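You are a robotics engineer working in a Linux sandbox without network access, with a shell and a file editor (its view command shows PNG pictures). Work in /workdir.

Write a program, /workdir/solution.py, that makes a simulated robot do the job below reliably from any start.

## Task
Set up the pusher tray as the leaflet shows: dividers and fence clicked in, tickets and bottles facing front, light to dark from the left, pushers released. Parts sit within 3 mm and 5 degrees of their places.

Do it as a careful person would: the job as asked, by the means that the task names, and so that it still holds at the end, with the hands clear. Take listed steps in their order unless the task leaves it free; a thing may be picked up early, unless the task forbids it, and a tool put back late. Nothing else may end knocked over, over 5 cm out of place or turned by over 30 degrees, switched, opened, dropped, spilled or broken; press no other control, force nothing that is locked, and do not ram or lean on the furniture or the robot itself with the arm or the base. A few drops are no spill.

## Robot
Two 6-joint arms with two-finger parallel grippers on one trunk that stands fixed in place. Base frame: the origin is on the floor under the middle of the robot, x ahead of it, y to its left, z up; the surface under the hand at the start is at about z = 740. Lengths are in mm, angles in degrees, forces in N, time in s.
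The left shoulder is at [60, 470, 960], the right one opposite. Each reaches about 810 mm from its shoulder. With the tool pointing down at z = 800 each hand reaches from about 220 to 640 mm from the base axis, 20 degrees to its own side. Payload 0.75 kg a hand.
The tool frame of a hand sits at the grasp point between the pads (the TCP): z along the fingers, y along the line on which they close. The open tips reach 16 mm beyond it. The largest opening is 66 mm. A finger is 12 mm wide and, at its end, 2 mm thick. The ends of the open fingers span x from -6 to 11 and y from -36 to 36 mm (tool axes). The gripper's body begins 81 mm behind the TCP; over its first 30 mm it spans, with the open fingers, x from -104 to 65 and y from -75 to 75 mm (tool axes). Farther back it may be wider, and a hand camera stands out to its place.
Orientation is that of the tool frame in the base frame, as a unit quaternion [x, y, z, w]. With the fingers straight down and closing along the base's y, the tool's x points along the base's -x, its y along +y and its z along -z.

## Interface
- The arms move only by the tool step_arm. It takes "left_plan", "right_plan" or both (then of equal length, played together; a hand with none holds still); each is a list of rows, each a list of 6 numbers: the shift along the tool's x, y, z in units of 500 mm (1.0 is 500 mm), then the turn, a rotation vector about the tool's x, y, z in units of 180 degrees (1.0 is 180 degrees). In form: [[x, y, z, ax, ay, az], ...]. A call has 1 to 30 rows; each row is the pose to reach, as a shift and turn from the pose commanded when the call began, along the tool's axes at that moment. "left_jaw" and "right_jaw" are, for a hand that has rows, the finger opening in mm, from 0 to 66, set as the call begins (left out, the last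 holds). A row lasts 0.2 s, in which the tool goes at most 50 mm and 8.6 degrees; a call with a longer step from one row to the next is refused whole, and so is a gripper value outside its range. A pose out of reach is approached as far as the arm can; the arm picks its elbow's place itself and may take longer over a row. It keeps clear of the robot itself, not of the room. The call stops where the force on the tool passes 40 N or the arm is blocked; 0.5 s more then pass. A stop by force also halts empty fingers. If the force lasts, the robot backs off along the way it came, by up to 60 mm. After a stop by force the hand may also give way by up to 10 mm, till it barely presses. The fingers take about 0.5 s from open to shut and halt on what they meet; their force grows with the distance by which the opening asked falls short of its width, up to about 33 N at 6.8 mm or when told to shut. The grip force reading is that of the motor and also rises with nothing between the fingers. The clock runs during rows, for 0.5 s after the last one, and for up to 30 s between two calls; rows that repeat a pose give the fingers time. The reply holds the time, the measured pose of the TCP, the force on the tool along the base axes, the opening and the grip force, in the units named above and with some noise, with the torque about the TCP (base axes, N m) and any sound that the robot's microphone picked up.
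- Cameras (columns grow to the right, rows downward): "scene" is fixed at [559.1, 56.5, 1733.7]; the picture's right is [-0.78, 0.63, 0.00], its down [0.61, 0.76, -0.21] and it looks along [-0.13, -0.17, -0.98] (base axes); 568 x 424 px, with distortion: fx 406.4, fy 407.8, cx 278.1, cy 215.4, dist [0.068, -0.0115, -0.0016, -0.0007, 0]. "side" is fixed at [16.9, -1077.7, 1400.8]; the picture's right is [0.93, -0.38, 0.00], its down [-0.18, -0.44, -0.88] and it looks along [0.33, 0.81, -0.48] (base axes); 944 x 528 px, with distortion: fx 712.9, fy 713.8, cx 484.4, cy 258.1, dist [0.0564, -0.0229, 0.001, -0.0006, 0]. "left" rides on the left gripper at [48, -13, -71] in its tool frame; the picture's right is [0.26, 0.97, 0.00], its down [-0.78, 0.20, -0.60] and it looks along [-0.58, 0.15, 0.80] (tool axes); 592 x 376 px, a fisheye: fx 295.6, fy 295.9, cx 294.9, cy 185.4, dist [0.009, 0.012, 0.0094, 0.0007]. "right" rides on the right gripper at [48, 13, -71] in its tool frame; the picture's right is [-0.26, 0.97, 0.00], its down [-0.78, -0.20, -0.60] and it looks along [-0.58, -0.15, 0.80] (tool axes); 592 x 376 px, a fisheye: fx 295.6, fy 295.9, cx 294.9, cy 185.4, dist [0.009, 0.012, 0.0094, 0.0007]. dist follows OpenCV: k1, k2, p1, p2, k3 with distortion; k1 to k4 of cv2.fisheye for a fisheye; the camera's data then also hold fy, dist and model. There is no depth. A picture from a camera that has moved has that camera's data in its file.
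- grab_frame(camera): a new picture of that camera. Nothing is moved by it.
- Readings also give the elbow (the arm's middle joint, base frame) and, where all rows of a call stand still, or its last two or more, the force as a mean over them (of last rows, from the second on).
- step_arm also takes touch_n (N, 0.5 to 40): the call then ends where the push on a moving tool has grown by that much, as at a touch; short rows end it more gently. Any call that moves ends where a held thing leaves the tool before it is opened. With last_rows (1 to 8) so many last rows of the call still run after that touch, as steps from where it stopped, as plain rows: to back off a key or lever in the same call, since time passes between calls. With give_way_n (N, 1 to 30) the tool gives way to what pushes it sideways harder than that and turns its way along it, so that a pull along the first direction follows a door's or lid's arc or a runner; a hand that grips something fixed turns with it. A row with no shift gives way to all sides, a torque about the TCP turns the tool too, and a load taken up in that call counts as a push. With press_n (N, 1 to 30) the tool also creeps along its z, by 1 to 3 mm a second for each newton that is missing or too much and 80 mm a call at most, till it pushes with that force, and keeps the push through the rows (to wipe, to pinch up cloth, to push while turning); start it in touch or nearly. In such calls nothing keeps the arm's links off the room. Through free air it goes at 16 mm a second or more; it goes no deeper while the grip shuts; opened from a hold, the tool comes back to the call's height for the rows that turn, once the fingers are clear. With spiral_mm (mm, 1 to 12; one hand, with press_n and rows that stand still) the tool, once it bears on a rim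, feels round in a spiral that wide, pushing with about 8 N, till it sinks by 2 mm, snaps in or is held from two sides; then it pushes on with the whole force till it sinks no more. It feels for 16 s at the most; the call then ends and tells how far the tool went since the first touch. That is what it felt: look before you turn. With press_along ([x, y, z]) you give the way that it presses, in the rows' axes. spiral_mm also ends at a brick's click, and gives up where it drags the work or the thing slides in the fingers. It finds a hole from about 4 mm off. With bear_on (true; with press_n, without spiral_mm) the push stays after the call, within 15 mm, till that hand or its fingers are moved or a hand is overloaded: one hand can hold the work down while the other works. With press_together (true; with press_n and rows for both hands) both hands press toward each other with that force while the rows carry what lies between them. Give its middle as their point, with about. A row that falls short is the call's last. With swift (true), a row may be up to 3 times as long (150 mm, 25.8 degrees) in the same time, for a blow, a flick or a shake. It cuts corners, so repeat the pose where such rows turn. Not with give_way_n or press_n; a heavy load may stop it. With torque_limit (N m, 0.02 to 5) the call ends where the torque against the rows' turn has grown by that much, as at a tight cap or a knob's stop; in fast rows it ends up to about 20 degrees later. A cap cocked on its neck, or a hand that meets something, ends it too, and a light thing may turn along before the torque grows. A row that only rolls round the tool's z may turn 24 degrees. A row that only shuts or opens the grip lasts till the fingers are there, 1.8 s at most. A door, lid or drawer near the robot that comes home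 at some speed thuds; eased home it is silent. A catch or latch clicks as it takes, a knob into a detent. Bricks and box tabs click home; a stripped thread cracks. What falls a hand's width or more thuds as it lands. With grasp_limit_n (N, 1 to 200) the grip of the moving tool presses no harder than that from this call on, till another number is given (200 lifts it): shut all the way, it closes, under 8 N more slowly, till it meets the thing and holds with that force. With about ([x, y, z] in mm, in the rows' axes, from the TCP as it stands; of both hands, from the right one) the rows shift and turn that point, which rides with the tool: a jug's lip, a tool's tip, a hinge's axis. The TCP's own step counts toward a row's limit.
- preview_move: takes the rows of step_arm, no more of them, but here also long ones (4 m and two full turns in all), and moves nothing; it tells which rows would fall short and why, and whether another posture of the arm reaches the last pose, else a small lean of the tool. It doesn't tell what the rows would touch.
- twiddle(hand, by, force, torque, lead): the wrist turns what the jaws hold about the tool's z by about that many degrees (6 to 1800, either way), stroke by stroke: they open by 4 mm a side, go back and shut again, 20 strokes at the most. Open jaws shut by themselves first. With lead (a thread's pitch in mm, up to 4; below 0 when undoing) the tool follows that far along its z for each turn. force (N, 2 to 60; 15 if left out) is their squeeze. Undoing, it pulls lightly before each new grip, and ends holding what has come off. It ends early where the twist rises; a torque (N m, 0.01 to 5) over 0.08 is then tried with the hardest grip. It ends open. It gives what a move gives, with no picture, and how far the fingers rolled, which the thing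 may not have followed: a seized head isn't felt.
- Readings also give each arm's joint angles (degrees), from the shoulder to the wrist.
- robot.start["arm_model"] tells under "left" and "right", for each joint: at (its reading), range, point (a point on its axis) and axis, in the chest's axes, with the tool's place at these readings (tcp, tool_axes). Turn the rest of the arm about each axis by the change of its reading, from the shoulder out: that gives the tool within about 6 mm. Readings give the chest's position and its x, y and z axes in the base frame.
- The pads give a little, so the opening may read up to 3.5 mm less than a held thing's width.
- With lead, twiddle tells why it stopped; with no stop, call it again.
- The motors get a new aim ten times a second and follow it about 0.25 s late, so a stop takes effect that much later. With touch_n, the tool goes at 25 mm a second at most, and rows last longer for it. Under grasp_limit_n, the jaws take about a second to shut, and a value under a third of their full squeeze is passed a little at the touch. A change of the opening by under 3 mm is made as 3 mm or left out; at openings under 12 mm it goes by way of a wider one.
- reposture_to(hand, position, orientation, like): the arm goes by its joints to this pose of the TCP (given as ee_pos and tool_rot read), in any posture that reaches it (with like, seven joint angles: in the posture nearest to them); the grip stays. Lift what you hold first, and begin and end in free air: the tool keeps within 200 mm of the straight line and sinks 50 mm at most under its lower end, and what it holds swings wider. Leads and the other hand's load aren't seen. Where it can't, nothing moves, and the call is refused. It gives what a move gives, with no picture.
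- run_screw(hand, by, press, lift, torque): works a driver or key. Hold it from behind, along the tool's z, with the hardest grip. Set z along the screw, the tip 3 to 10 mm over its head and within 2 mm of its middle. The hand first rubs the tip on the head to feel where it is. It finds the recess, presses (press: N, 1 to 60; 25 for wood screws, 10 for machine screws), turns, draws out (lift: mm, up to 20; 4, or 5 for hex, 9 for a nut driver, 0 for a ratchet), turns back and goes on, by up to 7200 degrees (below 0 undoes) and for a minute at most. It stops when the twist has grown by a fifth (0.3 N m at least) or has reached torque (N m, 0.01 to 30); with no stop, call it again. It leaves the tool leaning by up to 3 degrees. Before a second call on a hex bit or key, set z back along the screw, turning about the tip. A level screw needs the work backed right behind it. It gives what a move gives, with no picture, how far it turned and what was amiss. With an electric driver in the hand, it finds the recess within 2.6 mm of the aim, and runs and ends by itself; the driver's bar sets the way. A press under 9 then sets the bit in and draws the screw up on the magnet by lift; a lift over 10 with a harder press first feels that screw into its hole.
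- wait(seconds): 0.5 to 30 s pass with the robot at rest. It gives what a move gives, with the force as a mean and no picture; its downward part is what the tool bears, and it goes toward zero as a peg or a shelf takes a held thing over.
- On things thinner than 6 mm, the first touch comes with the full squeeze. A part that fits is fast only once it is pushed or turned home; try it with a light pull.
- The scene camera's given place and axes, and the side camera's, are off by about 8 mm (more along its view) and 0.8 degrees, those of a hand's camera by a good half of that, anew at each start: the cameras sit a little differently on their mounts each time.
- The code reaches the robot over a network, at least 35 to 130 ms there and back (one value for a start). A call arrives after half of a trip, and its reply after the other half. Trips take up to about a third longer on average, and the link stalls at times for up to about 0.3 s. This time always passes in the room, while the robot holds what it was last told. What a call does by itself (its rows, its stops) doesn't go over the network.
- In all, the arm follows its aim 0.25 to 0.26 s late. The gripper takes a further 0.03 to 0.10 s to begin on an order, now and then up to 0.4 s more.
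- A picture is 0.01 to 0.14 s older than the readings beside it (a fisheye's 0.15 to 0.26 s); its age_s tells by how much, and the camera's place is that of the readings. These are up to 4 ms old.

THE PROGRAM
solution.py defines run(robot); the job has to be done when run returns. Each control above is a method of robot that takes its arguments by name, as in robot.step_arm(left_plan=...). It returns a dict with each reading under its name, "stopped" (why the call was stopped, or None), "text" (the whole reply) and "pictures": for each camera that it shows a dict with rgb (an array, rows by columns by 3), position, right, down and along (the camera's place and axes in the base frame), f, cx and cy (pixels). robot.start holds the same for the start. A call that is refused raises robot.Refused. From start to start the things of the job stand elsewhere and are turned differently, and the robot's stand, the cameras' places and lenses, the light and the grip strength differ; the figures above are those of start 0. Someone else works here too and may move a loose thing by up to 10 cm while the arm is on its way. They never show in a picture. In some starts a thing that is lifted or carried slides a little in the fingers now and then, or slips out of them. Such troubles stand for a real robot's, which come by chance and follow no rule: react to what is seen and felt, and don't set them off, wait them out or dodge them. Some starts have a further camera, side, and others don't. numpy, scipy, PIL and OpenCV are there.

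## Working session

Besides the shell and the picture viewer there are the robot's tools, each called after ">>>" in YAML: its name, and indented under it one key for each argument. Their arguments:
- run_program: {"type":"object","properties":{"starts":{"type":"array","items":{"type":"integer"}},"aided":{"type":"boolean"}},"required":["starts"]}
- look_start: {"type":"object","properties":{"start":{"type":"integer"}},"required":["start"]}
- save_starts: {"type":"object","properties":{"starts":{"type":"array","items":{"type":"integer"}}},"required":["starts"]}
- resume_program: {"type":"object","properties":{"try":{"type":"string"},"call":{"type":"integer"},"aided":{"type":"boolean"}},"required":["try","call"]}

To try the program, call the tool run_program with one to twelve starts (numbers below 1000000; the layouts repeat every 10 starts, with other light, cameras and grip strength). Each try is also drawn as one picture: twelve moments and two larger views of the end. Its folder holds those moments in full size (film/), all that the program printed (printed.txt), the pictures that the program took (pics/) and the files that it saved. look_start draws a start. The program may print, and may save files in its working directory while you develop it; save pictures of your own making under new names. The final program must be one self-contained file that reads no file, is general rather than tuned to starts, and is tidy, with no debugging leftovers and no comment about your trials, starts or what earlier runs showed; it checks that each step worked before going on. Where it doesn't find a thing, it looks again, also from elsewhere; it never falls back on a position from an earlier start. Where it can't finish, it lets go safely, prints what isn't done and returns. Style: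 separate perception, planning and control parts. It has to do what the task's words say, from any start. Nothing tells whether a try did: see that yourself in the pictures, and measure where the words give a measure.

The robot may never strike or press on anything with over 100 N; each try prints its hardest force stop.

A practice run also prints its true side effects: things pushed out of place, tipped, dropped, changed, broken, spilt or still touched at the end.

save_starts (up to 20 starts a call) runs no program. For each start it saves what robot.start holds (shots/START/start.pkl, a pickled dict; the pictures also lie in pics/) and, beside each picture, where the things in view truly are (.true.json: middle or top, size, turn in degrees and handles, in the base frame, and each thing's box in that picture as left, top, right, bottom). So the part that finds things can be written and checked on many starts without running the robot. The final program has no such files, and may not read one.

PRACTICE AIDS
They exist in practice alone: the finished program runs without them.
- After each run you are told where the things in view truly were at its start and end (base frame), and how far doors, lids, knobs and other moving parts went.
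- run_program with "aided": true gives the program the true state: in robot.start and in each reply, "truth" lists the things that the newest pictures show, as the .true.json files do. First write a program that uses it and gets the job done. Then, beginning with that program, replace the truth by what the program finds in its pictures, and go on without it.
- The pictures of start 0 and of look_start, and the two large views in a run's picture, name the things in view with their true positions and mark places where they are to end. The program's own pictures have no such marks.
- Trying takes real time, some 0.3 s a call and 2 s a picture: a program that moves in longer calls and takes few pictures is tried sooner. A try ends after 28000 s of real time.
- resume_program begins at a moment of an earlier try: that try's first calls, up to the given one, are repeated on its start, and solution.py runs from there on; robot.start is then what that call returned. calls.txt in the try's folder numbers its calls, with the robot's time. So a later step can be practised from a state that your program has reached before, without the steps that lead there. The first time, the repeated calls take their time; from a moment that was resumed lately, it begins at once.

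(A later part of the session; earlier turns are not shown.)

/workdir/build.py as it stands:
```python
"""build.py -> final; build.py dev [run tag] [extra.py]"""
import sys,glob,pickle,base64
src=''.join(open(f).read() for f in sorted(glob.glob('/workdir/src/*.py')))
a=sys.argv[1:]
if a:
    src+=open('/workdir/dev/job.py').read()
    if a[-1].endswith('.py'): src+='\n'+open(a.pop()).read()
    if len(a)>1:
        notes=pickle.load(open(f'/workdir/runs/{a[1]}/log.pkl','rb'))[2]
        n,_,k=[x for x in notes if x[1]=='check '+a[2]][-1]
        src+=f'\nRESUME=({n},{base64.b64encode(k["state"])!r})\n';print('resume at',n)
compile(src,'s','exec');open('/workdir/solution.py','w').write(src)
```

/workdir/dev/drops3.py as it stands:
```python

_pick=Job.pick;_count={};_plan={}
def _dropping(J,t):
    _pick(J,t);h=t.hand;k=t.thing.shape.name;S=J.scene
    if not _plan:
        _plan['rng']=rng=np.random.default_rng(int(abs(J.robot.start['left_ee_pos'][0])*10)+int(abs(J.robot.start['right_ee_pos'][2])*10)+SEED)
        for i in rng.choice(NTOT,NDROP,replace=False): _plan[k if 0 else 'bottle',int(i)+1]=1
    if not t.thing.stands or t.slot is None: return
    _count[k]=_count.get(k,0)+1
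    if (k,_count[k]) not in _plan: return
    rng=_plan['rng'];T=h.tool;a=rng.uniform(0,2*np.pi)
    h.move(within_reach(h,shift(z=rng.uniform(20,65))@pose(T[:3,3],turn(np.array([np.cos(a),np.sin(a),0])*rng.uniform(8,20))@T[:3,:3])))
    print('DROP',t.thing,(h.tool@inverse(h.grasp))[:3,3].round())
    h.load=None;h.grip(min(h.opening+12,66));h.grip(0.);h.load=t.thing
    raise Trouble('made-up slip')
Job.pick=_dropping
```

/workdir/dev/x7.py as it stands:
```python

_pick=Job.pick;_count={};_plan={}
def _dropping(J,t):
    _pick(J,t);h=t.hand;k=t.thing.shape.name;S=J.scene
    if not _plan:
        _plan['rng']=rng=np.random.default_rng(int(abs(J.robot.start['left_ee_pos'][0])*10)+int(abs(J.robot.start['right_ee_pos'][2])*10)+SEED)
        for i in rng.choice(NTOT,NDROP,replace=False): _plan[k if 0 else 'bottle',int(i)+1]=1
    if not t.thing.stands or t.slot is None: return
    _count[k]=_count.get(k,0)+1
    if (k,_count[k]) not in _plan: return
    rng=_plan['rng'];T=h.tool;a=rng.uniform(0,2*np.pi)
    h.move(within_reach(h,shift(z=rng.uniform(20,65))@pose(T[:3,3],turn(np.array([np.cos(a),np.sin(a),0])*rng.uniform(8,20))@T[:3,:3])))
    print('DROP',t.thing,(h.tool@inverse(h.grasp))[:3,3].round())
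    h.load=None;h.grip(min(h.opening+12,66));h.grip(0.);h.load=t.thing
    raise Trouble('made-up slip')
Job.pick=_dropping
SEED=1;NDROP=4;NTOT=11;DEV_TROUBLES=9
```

```bash
cd /workdir && cat src/g_plan.py
```

```text
# ======================================================================================
# Planning: places in the tray, grasps and routes
# ======================================================================================

class Slot:
    """A place in the tray's frame. A part is lowered into it from the height `rim`, `behind` mm behind it."""

    def __init__(self, name, shape, place, shade=None, rim=TRAY_TOP, behind=0.0):
        self.name, self.shape, self.place, self.shade, self.rim, self.behind = name, shape, place, shade, rim, behind
        self.clicks = shape in (DIVIDER, FENCE)
        self.play = 2.0 if self.clicks else 6.5     # a part that stops less than this too high is in

    def hover(self, over=8.0):
        """Shift from the place to where the part hangs before it is lowered."""
        return shift(self.behind, 0, self.rim + over - self.place[2, 3])


GROOVE_FLOOR, TICKET_FLOOR = 12.0, 6.0
ROWS = (-61.0, -33.0, -5.0)
DIVIDER_SLOTS = [Slot("divider %d" % (i + 1), DIVIDER, shift(17, y, GROOVE_FLOOR))
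                 for i, y in enumerate((78, 26, -26, -78))]
FENCE_SLOT = Slot("fence", FENCE, flat_pose(-77.3, 0, GROOVE_FLOOR, -90))
TICKET_SLOTS = [Slot(shade + " ticket", TICKET, flat_pose(-99.3, lane, TICKET_FLOOR, -90), shade)
                for shade, lane in zip(SHADES, LANES)]
BOTTLE_SLOTS = [Slot("%s bottle %d" % (shade, i + 1), BOTTLE, shift(row, lane, TRAY_TOP), shade, 50.0, 14.0)
                for i, row in enumerate(ROWS) for shade, lane in zip(SHADES, LANES)]
# In the leaflet's order. The dividers go in from the right, so that the left grooves can serve for a change of hands.
SLOTS = DIVIDER_SLOTS[::-1] + [FENCE_SLOT] + TICKET_SLOTS[::-1] + BOTTLE_SLOTS
STOPOVERS = DIVIDER_SLOTS + TICKET_SLOTS + [Slot("lane", BOTTLE, shift(42, lane, TRAY_TOP), rim=50.0) for lane in LANES]

# Height of the grasp point on each kind, and the opening of the fingers that leaves it free.
GRASP_HEIGHT = {DIVIDER: 36.0, FENCE: 45.0, TICKET: 45.0, BOTTLE: 93.0}
JAW = {DIVIDER: 16.0, FENCE: 16.0, TICKET: 10.0, BOTTLE: 34.0}
WIDE = 66.0
OVER_ALL = TABLE + 145      # from here up, the tool clears whatever stands on the table
BODY_BOXES = ((-36, -75, -111), (36, 75, -81)), ((36, -26, -92), (66, 26, -65)), ((-125, -45, -150), (-30, 45, -105))
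WRIST_BOX = (-50, -50, -250), (50, 50, -150)
BODY_POINTS = np.concatenate([hull_points(box_corners(*box), 14.0) for box in BODY_BOXES])
WRIST_POINTS = hull_points(box_corners(*WRIST_BOX), 34.0)
FINGER_POINTS = np.concatenate([hull_points(hull, 5.0) for hull in FINGER_HULLS])


def gripper_points(opening):
    """Points on the fingers, the gripper's body, its camera, its bracket and the wrist, in the tool's frame."""
    fingers = [finger_points(FINGER_POINTS, opening, side) for side in (1, -1)]
    return np.concatenate([BODY_POINTS, WRIST_POINTS] + fingers)


def gripper_solids(tool, opening):
    """Boxes that a gripper fills."""
    pieces = [finger_points(FINGER_POINTS[(FINGER_POINTS[:, 2] > back) & (FINGER_POINTS[:, 2] < front)], opening, side)
              for side in (1, -1) for back, front in ((-76, -38), (-42, -15), (-19, 3), (0, 18))]
    return [(tool, np.min(points, axis=0), np.max(points, axis=0)) for points in pieces + list(BODY_BOXES)]


def extent(hand, opening=None):
    """Points on a hand's gripper and on what it holds."""
    points = gripper_points(max(hand.opening, opening or 0))
    return np.concatenate([points, carry(inverse(hand.grasp), hand.load.shape.skin)]) if hand.load else points


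def clearance(points, solids, enough=30.0):
    """The least distance of points from boxes, or less than zero if they are inside one."""
    least, first, last = enough, points.min(axis=0), points.max(axis=0)
    for frame, low, high in solids:
        middle, half = carry(frame, (low + high) / 2), np.abs(frame[:3, :3]) @ (high - low) / 2
        if np.maximum(first - middle - half, middle - half - last).max() < least:
            local = (points - frame[:3, 3]) @ frame[:3, :3]
            beyond = np.maximum(low - local, local - high)
            deepest = np.maximum(np.maximum(beyond[:, 0], beyond[:, 1]), beyond[:, 2])
            near = deepest < least
            if near.any():
                least = min(least, (np.linalg.norm(np.maximum(beyond[near], 0), axis=1) + np.minimum(deepest[near], 0)).min())
    return least


def leg_clearance(hand, first, last, points, solids):
    """The clearance of points in the tool's frame on a hand's straight way between two poses."""
    start, end = (hand.posture(tool, -25.0) for tool in (first, last))
    if start is None or end is None:
        return -np.inf
    count = 2 + int(norm((last - first)[:3, 3]) / 12 + np.abs(end - start).max() / 6)
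    return clearance(np.concatenate([carry(tool, points) for _, tool in hand.way(start, end, count)] +
                                    [carry(first, points)]), solids)


def heading_of(tool):
    """The way that the camera looks out from under the gripper."""
    return np.degrees(np.arctan2(-tool[0, 1], tool[1, 1]))


def pitch_of(tool):
    return np.degrees(np.arctan2(-tool[2, 0], -tool[2, 2]))


class Grasp:
    """A pose of the tool in a thing's frame, with a cost and the opening that leaves the thing free.

    For a grasp `by_edges`, the fingertips go on down to what the thing lies on, and they squeeze gently.
    """

    def __init__(self, cost, tool, jaw, on_cap=False, by_edges=False):
        self.cost, self.tool, self.jaw, self.on_cap, self.by_edges = cost, tool, jaw, on_cap, by_edges

    def squared(self, tool):
        """The grasp that a pose of the tool becomes as the shutting fingers draw the thing into their middle."""
        closing = unit(tool[:3, 1] * (1, 1, 0)) if self.on_cap else self.tool[:3, 1]
        rotation = turn(np.degrees(np.cross(tool[:3, 1], closing))) @ tool[:3, :3]
        middle = np.zeros(3) if self.on_cap else self.tool[:3, 3]
        return pose(tool[:3, 3] - closing * (closing @ (tool[:3, 3] - middle)), rotation)


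def top_grasps(shape):
    """Grasps of a thing that stands."""
    height, jaw = GRASP_HEIGHT[shape], JAW[shape]
    for pitch in range(0, 50, 5):
        cost = (pitch / 30) ** 2
        if shape is BOTTLE:
            for heading in range(-180, 180, 10):
                yield Grasp(cost + (heading / 25) ** 2, pointing(0, 0, height, heading, pitch), jaw, True)
        else:
            for heading in (0, 180):
                for along in (0,) if shape is TICKET else (0, -10, -20, -30, 10, 20):
                    yield Grasp(cost + (along / 12) ** 2, spin(z=heading) @ pointing(along, 0, height, 0, pitch), jaw)


def slanted_grasps():
    """Grasps of a bottle that lies: by its body, or by its cap."""
    back = shift(-2.7, 0, -10)
    for pitch in (*range(-135, -20, 15), *range(30, 140, 15)):
        cost = ((abs(pitch) - 50) / 25) ** 2
        for heading, half in zip((0, 90, 180, 270), 2 * BOTTLE_HALF[::-1]):
            for height in (48, 36):
                yield Grasp(cost + (48 - height) / 12, pointing(0, 0, height, heading, pitch) @ back, 2 * half + 12)
        for heading in range(0, 360, 15):
            yield Grasp(cost + 4, pointing(0, 0, 78, heading, pitch) @ back, JAW[BOTTLE], True)


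def flat_grasps(shape):
    """Grasps of a fallen rail or ticket that leave its top free: by its edges, or a ticket by its faces."""
    tip, top = shift(-FINGER_TIP_NEAR[0], 0, -17), shape.high[2]
    if shape is TICKET:
        spots, across, width = [(0, 0, 12), (0, 0, 20)], 90, 2 * TICKET_HALF[0]
    else:
        spots, across, width = [(x, 0, top / 2) for x in (-60, -42, 42, 60)], 0, top
    for spot, face, flip, pitch in itertools.product(spots, (90, -90), (0, 180), range(0, 50, 10)):
        yield Grasp((pitch / 18) ** 2 + (spot[0] / 50) ** 2,
                    shift(*spot) @ spin(x=face) @ pointing(0, 0, 3, across + flip, pitch) @ tip, width + 14, by_edges=True)
    for angle, flip in itertools.product(range(75, 290, 15), (0, 180)) if shape is TICKET else ():
        yield Grasp(((abs(angle - 180) - 70) / 40) ** 2,
                    shift(z=17) @ spin(y=angle) @ pointing(0, 0, 26, flip), JAW[TICKET] + 4)


def strain(hand, tool):
    """A cost that grows as the arm nears its full stretch or the hand turns back on it; None beyond that."""
    toward = tool[:3, 3] - hand.links.shoulder
    twist = abs(wrap(heading_of(tool) - np.degrees(np.arctan2(toward[1], toward[0]))))
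    stretch = hand.links.stretch(shift(z=35) @ tool)
    if twist > 140 or stretch > LONGEST_STRETCH + 10:
        return None
    return (max(stretch - 540, 0) / 25) ** 2 + (twist / 110) ** 4


def wrist_cost(hand, tool):
    """A cost for a forearm that is rolled far or a wrist that is nearly straight."""
    roll, bend = hand.posture(tool)[3:5]
    return (roll / 60) ** 2 + (max(30 - bend, 0) / 12) ** 2


def crowding(room):
    """A cost for the room that is left round the gripper."""
    return (max(8 - room, 0) / 5) ** 2 + 20 * (room < 1)


def staleness(thing, hand, grasp):
    """A cost for trying again what has failed."""
    return 2.5 * sum(hand is other and norm(as_six(inverse(grasp.tool) @ tool)) < 9 for other, tool in thing.tried)


class Transfer:
    """A hand takes a thing by a grasp to a place in the tray's frame.

    That is in a slot, or in the air if the other hand takes it `onward` from there, or else on the table.
    """

    def __init__(self, cost, hand, thing, grasp, place, slot=None, onward=None):
        self.cost, self.hand, self.thing, self.grasp, self.place = cost, hand, thing, grasp, place
        self.slot, self.onward = slot, onward


def cheapest(transfers):
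    return min(filter(None, transfers), key=lambda each: each.cost, default=None)


def direct_transfer(hands, scene, thing, start, slot, holder=()):
    """The best way for one hand to take a thing by its top from a pose to a slot, or None.

    `holder` are the boxes of a gripper that holds the thing at first.
    """
    places = [slot.place] + [slot.place @ spin(z=180)] * (thing.shape in (DIVIDER, FENCE))
    options = []
    for hand, place, grasp in itertools.product(hands, places, top_grasps(thing.shape)):
        strains = [strain(hand, end @ grasp.tool) for end in (start, scene.tray @ place)]
        if None not in strains:
            cost = grasp.cost + sum(strains) + staleness(thing, hand, grasp)
            options.append(Transfer(cost, hand, thing, grasp, place, slot))
    solids, points, best = scene.solids(thing), gripper_points(JAW[thing.shape]), None
    for option in sorted(options, key=lambda each: each.cost):
        if best and option.cost > best.cost:
            break
        tool = option.grasp.tool
        ends = [start @ tool, scene.tray @ option.place @ tool]
        if option.hand.reaches(*ends, shift(z=35) @ ends[0], scene.tray @ slot.hover(20) @ option.place @ tool):
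            option.cost += sum(crowding(clearance(carry(end, points), boxes))
                               for end, boxes in zip(ends, (solids + list(holder), solids)))
            best = cheapest([best, option])
    return best


def access(hand, place, grasp, solids):
    """The cost of coming down to a thing's grasp, or None if the hand can't."""
    tool = place @ grasp.tool
    cost = strain(hand, tool)
    if cost is None or not hand.reaches(tool, shift(z=40) @ tool):
        return None
    points = carry(tool, gripper_points(grasp.jaw))
    room = clearance(np.concatenate([points + (0, 0, rise) for rise in (0, 20, 40, 70)]), solids)
    return cost + crowding(room) + wrist_cost(hand, tool) if room > 1 else None


def ways_to_take(hands, scene, thing, start, grasps):
    """The cost, hand and grasp of each way to take a fallen thing from above; best first."""
    solids, takes = scene.solids(thing), []
    for hand, grasp in itertools.product(hands, grasps):
        tool = start @ grasp.tool
        cost = access(hand, start, grasp, solids) if abs(tool[2, 1]) < 0.6 and tool[2, 2] < -0.45 else None
        if cost is not None:
            takes.append((grasp.cost + cost + (tool[2, 1] / 0.15) ** 2 + staleness(thing, hand, grasp), hand, grasp))
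    return sorted(takes, key=lambda take: take[0])


def table_transfers(hands, scene, thing, start, rest):
    """Ways to take a lying bottle from a pose to a free spot of the table, where it rests as given; best first."""
    solids = scene.solids(thing)
    takes = ways_to_take(hands, scene, thing, start,
                         [grasp for grasp in slanted_grasps() if (rest @ grasp.tool)[2, 2] < 0.01])
    spots = [shift(*spot, TABLE) for spot in scene.spots]
    options = []
    for spot, yaw in itertools.product(spots, range(0, 360, 20)):
        place = spot @ spin(z=yaw) @ rest
        if clearance(carry(place, thing.shape.skin), solids[1:]) > 25:
            way = norm(turn_vector(inverse(start) @ place)) / 90 + norm((spot - scene.tray)[:2, 3]) / 100
            options += [(cost + way, hand, grasp, place) for cost, hand, grasp in takes[:10]]
    ready = []
    for cost, hand, grasp, place in sorted(options, key=lambda option: option[0]):
        while ready and ready[0].cost < cost:
            yield ready.pop(0)
        last = access(hand, place, grasp, solids)
        if last is not None:
            ready.append(Transfer(cost + last, hand, thing, grasp, inverse(scene.tray) @ place))
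            ready.sort(key=lambda each: each.cost)
    yield from ready


def plan_handover(hands, scene, thing):
    """The best way to stand a fallen rail or ticket in a slot: one hand lifts it, and the other takes its top."""
    taken, options = [other.slot for other in scene.things], []
    slots = [slot for slot in SLOTS if slot.shape is thing.shape and slot not in taken]
    for cost, giver, grasp in ways_to_take(hands, scene, thing, thing.pose, list(flat_grasps(thing.shape)))[:12]:
        # In the air, the two tools lean toward each other from their shoulders.
        up, across = -unit(grasp.tool[:3, 2] + DOWN), giver.sign * unit(DOWN - grasp.tool[:3, 2])
        own = inverse(pose(thing.shape.middle, np.c_[np.cross(across, up), across, up]))
        takers = [hand for hand in hands if hand is not giver]
        for lean, slot in itertools.product((-10, 10, 30), slots):
            meeting = shift(370, 0, TABLE + 190) @ spin(y=-lean) @ own
            tool = meeting @ grasp.tool
            if giver.reaches(tool, tool @ shift(z=-50)):
                onward = direct_transfer(takers, scene, thing, meeting, slot, gripper_solids(tool, grasp.jaw - 8))
                if onward and onward.cost < 20:
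                    total = cost + onward.cost + wrist_cost(giver, tool) + wrist_cost(onward.hand, meeting @ onward.grasp.tool)
                    options.append(Transfer(total, giver, thing, grasp, inverse(scene.tray) @ meeting, None, onward))
    return cheapest(options)


def plan_righting(hands, scene, thing):
    """The next move that stands a fallen bottle up: at once, or after laying it where it is easier to grasp."""
    def standing_up(start):
        return next(table_transfers(hands, scene, thing, start, thing.shape.rests[0]), None)

    best = standing_up(thing.pose)
    if best is None or best.cost > 11:
        side = max((rest @ spin(z=flip) for rest in thing.shape.rests[1:] for flip in (0, 180)),
                   key=lambda rest: rest[2, :3] @ thing.pose[2, :3])
        tried = []
        for first in table_transfers(hands, scene, thing, thing.pose, side):
            place = scene.tray @ first.place
            if all(norm(turn_vector(inverse(place) @ other)) > 30 for other in tried):
                tried.append(place)
                second = standing_up(place)
                if second and second.cost < (best.cost - 3 if best else 11):
                    return first
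    return best


def plan_transfer(hands, scene, thing, slot):
    """The next move that brings a thing to a slot: there at once, or to where it can be grasped anew."""
    best = direct_transfer(hands, scene, thing, thing.pose, slot)
    taken = [slot] + [other.slot for other in scene.things]
    for stop in STOPOVERS if best is None or best.cost > 10 else ():
        if stop.shape is thing.shape and stop not in taken and norm((scene.tray @ stop.place - thing.pose)[:2, 3]) > 9:
            first = direct_transfer(hands, scene, thing, thing.pose, stop)
            second = first and direct_transfer(hands, scene, thing, scene.tray @ stop.place, slot)
            if second:
                first.cost += second.cost + 6
                best = cheapest([best, first])
    return best


def open_slots(scene):
    """The empty slots of the leaflet's present step; a lane is filled from the front."""
    empty = [slot for slot in SLOTS if all(thing.slot is not slot for thing in scene.things)]
    step = [slot for slot in empty if slot.shape is empty[0].shape]
    return [slot for i, slot in enumerate(step)
            if slot.shape is not BOTTLE or all(other.shade != slot.shade for other in step[:i])]


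def choose_transfer(hands, scene):
    """The next move, and the slot that it leads toward, if any.

    What has fallen on the tray goes first, then what stands, the nearest first, and then what lies on the table.
    """
    def recovery(things):
        transfer = cheapest((plan_righting if thing.shape is BOTTLE else plan_handover)(hands, scene, thing)
                            for thing in things if not thing.stands)
        if transfer:
            yield transfer, transfer.onward.slot if transfer.onward and transfer.onward.slot.clicks else None

    def filling(slot):
        goal = scene.tray @ slot.place
        options = [plan_transfer(hands, scene, thing, slot) for thing in scene.loose(slot.shape)
                   if thing.shade == slot.shade and thing.stands]
        if any(options):
            yield min(filter(None, options), key=lambda each: each.cost + norm((each.thing.pose - goal)[:2, 3]) / 25), slot

    slots = open_slots(scene)
    loose = scene.loose(slots[0].shape)
    for choice in itertools.chain(recovery(filter(scene.in_tray, loose)), *map(filling, slots), recovery(loose)):
        return choice
    for thing in loose:
        if not thing.stands:
            thing.lose()
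    raise Trouble("no hand can bring a part to the place of the " + slots[0].name)


def pusher_grasp(x, lane, pitch, lean):
    """Pose of the tool in the tray's frame that holds a pusher by its side edges, with its face at x."""
    return shift(x + PUSHER_THICK / 2, lane, TRAY_TOP + PUSHER_TOP - 6) @ spin(x=lean) @ \
        pointing(0, 0, 0, 0, pitch) @ shift(-2.7, 0, -10)


def pusher_jaw(lean):
    """The opening of the fingers that leaves a pusher free."""
    return 2 * PUSHER_HALF + 7 + 0.2 * abs(lean)


def plan_release(hands, scene, lane):
    """Hand, lean, first pitch, and last place and pitch, to lead a pusher as near to its bottles as can be."""
    solids, options = scene.solids(without=lane), []
    for hand, size in itertools.product(hands, range(0, 30, 5)):
        lean = -hand.sign * size

        def room(x, pitch, spare):
            tool = scene.tray @ pusher_grasp(x, lane, pitch, lean)
            if not hand.reaches(tool, shift(z=20) @ tool):
                return -np.inf
            return clearance(carry(tool, gripper_points(pusher_jaw(lean) + spare)), solids)

        first = next((pitch for pitch in range(-5, 45, 5) if room(PUSHER_PARKED, pitch, 0) > -np.inf), None)
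        if first is not None:
            x, last = next(((x, pitch) for x in range(16, 62, 3) for pitch in range(first, -15, -5)
                            if room(x, pitch, 0) > 2.5), (62, first))
            cost = x / 8 + (size / 14) ** 2 + ((first - last) / 15) ** 2 + crowding(room(PUSHER_PARKED, first, 4))
            options.append((cost, hand, lean, first, x, last))
    if not options:
        raise Trouble("no hand reaches a pusher")
    return min(options, key=lambda option: option[0])[1:]


def within_reach(hand, goal):
    """The goal itself, or the nearest pose on the line through the shoulder that the hand reaches."""
    inward = unit((hand.links.shoulder - goal[:3, 3]) * (1, 1, 0))
    for step in sorted(range(-120, 300, 4), key=abs):
        near = shift(*(step * inward)) @ goal
        if hand.reaches(near, margin=2.0):
            return near
    raise Trouble("the %s hand cannot get near %s" % (hand.side, np.round(goal[:3, 3])))


def at_height(tool, height):
    return shift(z=height - tool[2, 3]) @ tool


def standoff(hand, tool, points, solids, up=75.0):
    """A clear pose behind and over the given one, from which the camera shows what lies under that."""
    back = turn((0, 0, heading_of(tool))) @ (-35 - 2 * pitch_of(tool), 0, 0)
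    for rise in np.arange(up, 260, 12):
        post = within_reach(hand, shift(*back[:2], rise) @ tool)
        if clearance(carry(post, points), solids) > 16:
            break
    return post


def plan_route(hand, start, end, points, solids, room=14.0):
    """Poses that lead to the end: straight, with that much room, or else up, across and down."""
    if leg_clearance(hand, start, end, points, solids) > room:
        return [end]
    lowest = min(start[2, 3], end[2, 3])
    for height in np.arange(lowest, lowest + 300, 10):
        corners = [within_reach(hand, at_height(tool, height)) if height > tool[2, 3] + 1 else tool
                   for tool in (start, end)]
        if leg_clearance(hand, *corners, points, solids) > 13:
            return [corner for corner in corners if corner is not start and corner is not end] + [end]
    raise Trouble("the %s hand has no clear way" % hand.side)


def parking(hand):
    return pointing(330, hand.sign * 400, 1060)


# The middle and the half size of the part of the table that each hand looks after.
HALVES = {"left": (np.array([440.0, 190.0]), (230, 220)), "right": (np.array([440.0, -270.0]), (230, 220))}


def survey_poses(hand, variant):
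    """Poses from which a hand's camera shows its half of the table; each variant looks from elsewhere."""
    y = 190 if hand.side == "left" else -300
    poses = [pointing(200, y, 950), pointing(290, y, 1020, 0, -10), pointing(390, y, 1040, 0, -10),
             pointing(490, y, 1020), pointing(360, y + hand.sign * 130, 1000, -90 * hand.sign)]
    ahead, inward, rise, roll = ((0, 0, 0, 0), (25, 60, 10, 20), (10, -50, -20, -20), (40, 110, -30, 0))[variant % 4]
    return [within_reach(hand, shift(ahead, -hand.sign * inward, rise) @ each @ spin(z=roll)) for each in poses]


def aimed(hand, target, bearing, slant, distance, roll=0.0):
    """Pose of the tool whose camera looks at a point from a distance, with the point clear of the fingers."""
    return pointing(*target, bearing, slant) @ spin(z=roll) @ shift(z=-distance) @ spin(y=20) @ pose(-hand.mount[:3, 3])


def plan_reading(hands, scene, thing):
    """A hand, and a pose from which it sees the front or the back of a thing squarely; None if there is none."""
    label, solids, screens, options = LABELS[thing.shape], scene.solids(), scene.screens(thing), []
    for hand, flip, aside, slant, distance in itertools.product(hands, (0, 180), (0, -30, 30, -55, 55), (30, 40, 50),
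                                                                (160, 220)):
        place = thing.pose @ spin(z=flip)
        spots, inward = carry(place, label.spots.reshape(-1, 3)), -place[:3, :3] @ label.normal
        tool = aimed(hand, spots.mean(axis=0), np.degrees(np.arctan2(inward[1], inward[0])) + aside, slant, distance)
        eye, cost = (tool @ hand.mount)[:3, 3], strain(hand, tool)
        if cost is not None and label.squareness(place, eye) > 0.4 and not hidden_by(screens, eye, spots).any():
            options.append((cost + distance / 100 - 5 * label.squareness(place, eye), hand, tool))
    return next(((hand, tool) for _, hand, tool in sorted(options, key=lambda option: option[0])
                 if hand.reaches(tool, margin=5.0) and clearance(carry(tool, gripper_points(WIDE)), solids) > 18), None)


def overview_poses(hand, target, count):
    """Poses that show a point from postures as unlike as can be, in a handy order."""
    toward = target - hand.links.shoulder
    ahead = np.degrees(np.arctan2(toward[1], toward[0]))
    tools, postures = [], []
    for bearing, slant, distance, roll in itertools.product(range(-40, 41, 20), (8, 25, 42), (230, 290),
                                                            range(-70, 71, 35)):
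        tool = aimed(hand, target, ahead + bearing, slant, distance, roll)
        if tool[2, 3] > OVER_ALL and tool[0, 3] < 520 and tool[2, 2] < -0.8 and tool[0, 2] > -0.25:
            if hand.reaches(tool, margin=15.0) and hand.posture(tool)[4] > 30:
                tools.append(tool)
                postures.append(hand.posture(tool) * (2, 1, 1, 1, 1, 0.6))
    if not tools:
        return []
    apart = np.linalg.norm(np.array(postures)[:, None] - np.array(postures), axis=2)
    chosen = [int(apart.sum(axis=1).argmin())]
    while len(chosen) < min(count, len(tools)):
        chosen.append(int(apart[:, chosen].min(axis=1).argmax()))
    order = [chosen.pop(0)]
    while chosen:
        order.append(chosen.pop(int(apart[order[-1], chosen].argmin())))
    return [tools[i] for i in order]
```

```bash
cd /workdir && cat src/h_hand.py
```

```text
# ======================================================================================
# Control: moving one hand
# ======================================================================================

JOINT_STIFFNESS = np.array([1.8, 3.8, 3.8, 1.0, 1.0, 0.47])      # N m per degree
# Degrees by which each joint gives under the weights at the elbow, the wrist and the tool, at 500 mm from its axis.
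JOINT_SAG = np.array([[0, 0, 0], [0.8, 0.9, 0.05], [0, 0.79, 0.22], [0, 0, 1.44], [0, 0, 0.9], [0, 0, 0]])
SHORTEST_STRETCH, LONGEST_STRETCH = 190.0, 584.0                  # from the shoulder to the wrist
BASE_ROOM = 100.0                                                 # kept between the gripper and the arm's first axis
POSTURE_RANGE = (-180, -180, -180, -103, 9, -180), (180, 180, 180, 103, 180, 180)     # the wrist stays bent down
EMPTY = 0.8                                                       # the opening of shut, empty fingers is less
ROW_UNITS = np.array([500.0] * 3 + [180.0] * 3)


class Trouble(Exception):
    """A step did not work out."""


class Hand:
    """One arm with its gripper and camera. Poses are true ones, as far as the calibration knows.

    The joints are soft and have friction: each trails its command by a lag, which lies at one end
    of a band while the joint moves. The commands given here lead the wanted angles by that lag.
    """

    def __init__(self, robot, side):
        self.robot, self.side = robot, side
        self.sign = 1 if side == "left" else -1
        self.read_links = Linkage(robot.start["arm_model"][side], pose(robot.start["chest position"]))
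        self.links = self.read_links
        self.mount, self.balance = MOUNTS[side], np.ones(3)
        self.take(robot.start)
        self.commanded = self.angles.copy()
        self.bias = np.zeros(6)
        self.heard = ""
        self.barred = []                    # postures that the arm has failed to reach
        self.load = self.grasp = None       # the thing held, and the tool's pose in its frame
        self.refuge = None                  # where that thing can be set down, and the opening that frees it

    def take(self, reply):
        """Take over the readings of a reply."""
        angles = np.array(reply[self.side + "_joint angles"], float)[self.read_links.moving]
        tool, rates = self.read_links.rates(angles)
        miss = np.array(reply[self.side + "_ee_pos"]) - tool[:3, 3]
        self.angles = angles + rates[:3].T @ np.linalg.solve(rates[:3] @ rates[:3].T + 25 * np.eye(3), miss)
        self.opening = reply[self.side + "_gripper_width"]

    @property
    def tool(self):
        return self.links.forward(self.angles)

    def lead(self, angles, senses):
        """The command that brings the joints to these angles, as they turn in the given senses."""
        tool, points, axes = self.read_links.chain(angles)
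        weights = np.array([points[2], points[4], tool[:3, 3]])
        moments = np.einsum("jwk,jk->jw", np.cross(weights - points[:, None], DOWN), axes) / 500
        play = np.array([0.27, 0.11 + 0.69 * abs(moments[1, 1]), 0.41, 0.05, 0.09, 0.25])
        return angles + self.bias - (JOINT_SAG * moments).sum(axis=1) + senses * play

    def posture(self, goal, margin=0.0):
        """Joint angles for a pose of the tool, with the elbow up and the wrist bent down; None if there are none."""
        if self.links.stretch(goal) > LONGEST_STRETCH + 25:
            return None
        angles = self.links.estimate(goal)
        return angles if self.allowed(angles, margin) else None

    def allowed(self, angles, margin=0.0):
        low, high = np.clip(self.read_links.limits.T, *POSTURE_RANGE)
        spare = np.clip(3 + margin / 2, 1, 3)
        if (angles < low + spare).any() or (angles > high - spare).any():
            return False
        tool = self.read_links.forward(angles)
        off_base = np.hypot(*(carry(tool, BODY_POINTS) - self.read_links.shoulder)[:, :2].T).min()
        return (SHORTEST_STRETCH + margin < self.read_links.stretch(tool) < LONGEST_STRETCH - margin
                and off_base > BASE_ROOM + margin)

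    def reaches(self, *goals, margin=0.0):
        return all(angles is not None and all(np.abs(angles - other).max() > 6 for other in self.barred)
                   for angles in (self.posture(goal, margin) for goal in goals))

    def way(self, start, end, count):
        """Steps between two postures, each as evenly spaced joint angles and a pose on the tool's straight line."""
        first, last = self.links.forward(start)[:3, 3], self.links.forward(end)[:3, 3]
        for part in np.arange(1, count + 1) / count:
            angles = start + part * (end - start)
            yield angles, pose(first + part * (last - first), self.links.forward(angles)[:3, :3])

    def course(self, goals, pace):
        """Joint angles, one set for a row, that lead the tool along straight lines through the goals."""
        course, start = [], self.angles
        for goal in goals:
            end = self.posture(goal, -4.0)
            if end is None:
                raise Trouble("the %s hand cannot reach %s" % (self.side, np.round(goal[:3, 3])))
            end = self.links.solve(goal, end)
            count = int(max(1, np.ceil(norm((goal - self.links.forward(start))[:3, 3]) / pace),
                            np.ceil(np.abs(end - start).max() / min(7.0, 1.0 + pace / 4))))
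            for midway, tool in self.way(start, end, count):
                angles = self.links.solve(tool, midway)
                course.append(angles if self.allowed(angles, -6.0) else midway)
            start = end
        return course

    def send(self, commands, jaw=None, hold=1, **options):
        """Play joint commands as rows."""
        aims, last = [], self.commanded
        for command in commands:
            step = as_six(inverse(self.read_links.forward(last)) @ self.read_links.forward(command))
            count = int(max(1, np.ceil(norm(step[:3]) / 46), np.ceil(norm(step[3:]) / 8.0)))
            aims += [last + (command - last) * part / count for part in range(1, count + 1)]
            last = command
        aims += [last] * hold
        while aims:
            back = inverse(self.read_links.forward(self.commanded))
            steps = [as_six(back @ self.read_links.forward(aim)) for aim in aims[:30]]
            count = next((i for i, step in enumerate(steps) if i and norm(step[3:]) > 150), len(steps))
            options[self.side + "_plan"] = [(step / ROW_UNITS).tolist() for step in steps[:count]]
            if jaw is not None:
                options[self.side + "_jaw"] = float(jaw)
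            reply = self.robot.step_arm(**options)
            self.take(reply)
            self.heard += " ".join(str(value) for key, value in reply.items() if "sound" in key or "heard" in key)
            self.commanded, aims = aims[count - 1], aims[count:]
            if reply["stopped"]:
                if "measured one" in reply["text"]:
                    self.commanded = self.angles.copy()
                raise Trouble("the %s arm was stopped: %s" % (self.side, reply["stopped"]))
            if "out of reach" in reply["text"]:
                self.give_in(last, "the %s arm fell short" % self.side)
            if self.load and self.opening < EMPTY:
                raise Trouble("the %s hand has lost the %s" % (self.side, self.load))

    def follow(self, course, jaw=None, hold=2, free=True, **options):
        """Lead the joints through a course of angles. `free` says that nothing else holds the tool back."""
        steps = np.diff([self.angles] + course, axis=0)
        travel = np.abs(steps).sum(axis=0)
        senses = np.sign(steps) * (travel > 0.06)
        self.send([self.lead(angles, sense) for angles, sense in zip(course, senses)], jaw, hold, **options)
        if free:
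            if norm((self.tool - self.links.forward(course[-1]))[:3, 3]) > 15:
                self.give_in(course[-1], "the %s hand is held back" % self.side)
            self.bias += 0.06 * np.abs(senses[-1]) * (self.commanded - self.lead(self.angles, senses[-1]))

    def move(self, *goals, pace=35.0, jaw=None, within=None, **options):
        """Go through the goals; with `within`, correct the last pose till it is that near (mm)."""
        self.follow(self.course(goals, pace), jaw, **options)
        for _ in range(4 if within else 0):
            if self.miss(goals[-1]) > within:
                self.follow(self.course(goals[-1:], 10.0), **options)

    def miss(self, goal):
        """How far the tool is off a pose, in mm; height counts less, and a degree as a mm."""
        tool = self.tool
        return norm(np.r_[(tool - goal)[:3, 3] * (1, 1, 0.4), turn_vector(inverse(goal) @ tool)])

    def press(self, force, hold=2):
        """Press down with a force (N) on what the tool touches."""
        torque = np.degrees(self.links.rates(self.angles)[1][:3].T @ (0, 0, -force)) / 1000
        command = self.lead(self.angles, np.tanh(torque / 0.2)) + torque / JOINT_STIFFNESS
        self.send(np.linspace(self.commanded, command, 4)[1:], hold=hold)

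    def grip(self, opening, rows=3, **options):
        self.send([], opening, rows, **options)

    def settle_in(self, angles):
        """Go to joint angles by the robot's own means, after which its commanded pose is known exactly."""
        aim = self.read_links.forward(angles)
        like = np.zeros(7)
        like[self.read_links.moving] = angles
        self.take(self.robot.reposture_to(hand=self.side, position=aim[:3, 3].tolist(), like=like.tolist(),
                                          orientation=Rotation.from_matrix(aim[:3, :3]).as_quat().tolist()))
        self.commanded = angles

    def give_in(self, angles, reason):
        """Stop straining toward joint angles that the arm does not reach."""
        self.barred.append(angles)
        self.commanded = self.lead(self.angles, 0)
        self.settle_in(self.commanded)
        raise Trouble(reason)

    def look(self, masked=True):
        view = View(self.robot.grab_frame(camera=self.side)["pictures"][self.side], self.balance)
        view.pose = self.tool @ self.mount
        if masked:
            view.blocked = finger_mask(view, self.mount, self.opening)
        return view
```

```bash
cd /workdir && cp -r src src_027b && (cat dev/drops3.py; echo "SEED=1;NDROP=4;NTOT=11;DEV_TROUBLES=9") > dev/x7.py; python3 build.py dev dev/x7.py; python3 -m pyflakes solution.py 2>&1 | head -5
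```

```text
python3.13: No module named pyflakes
```

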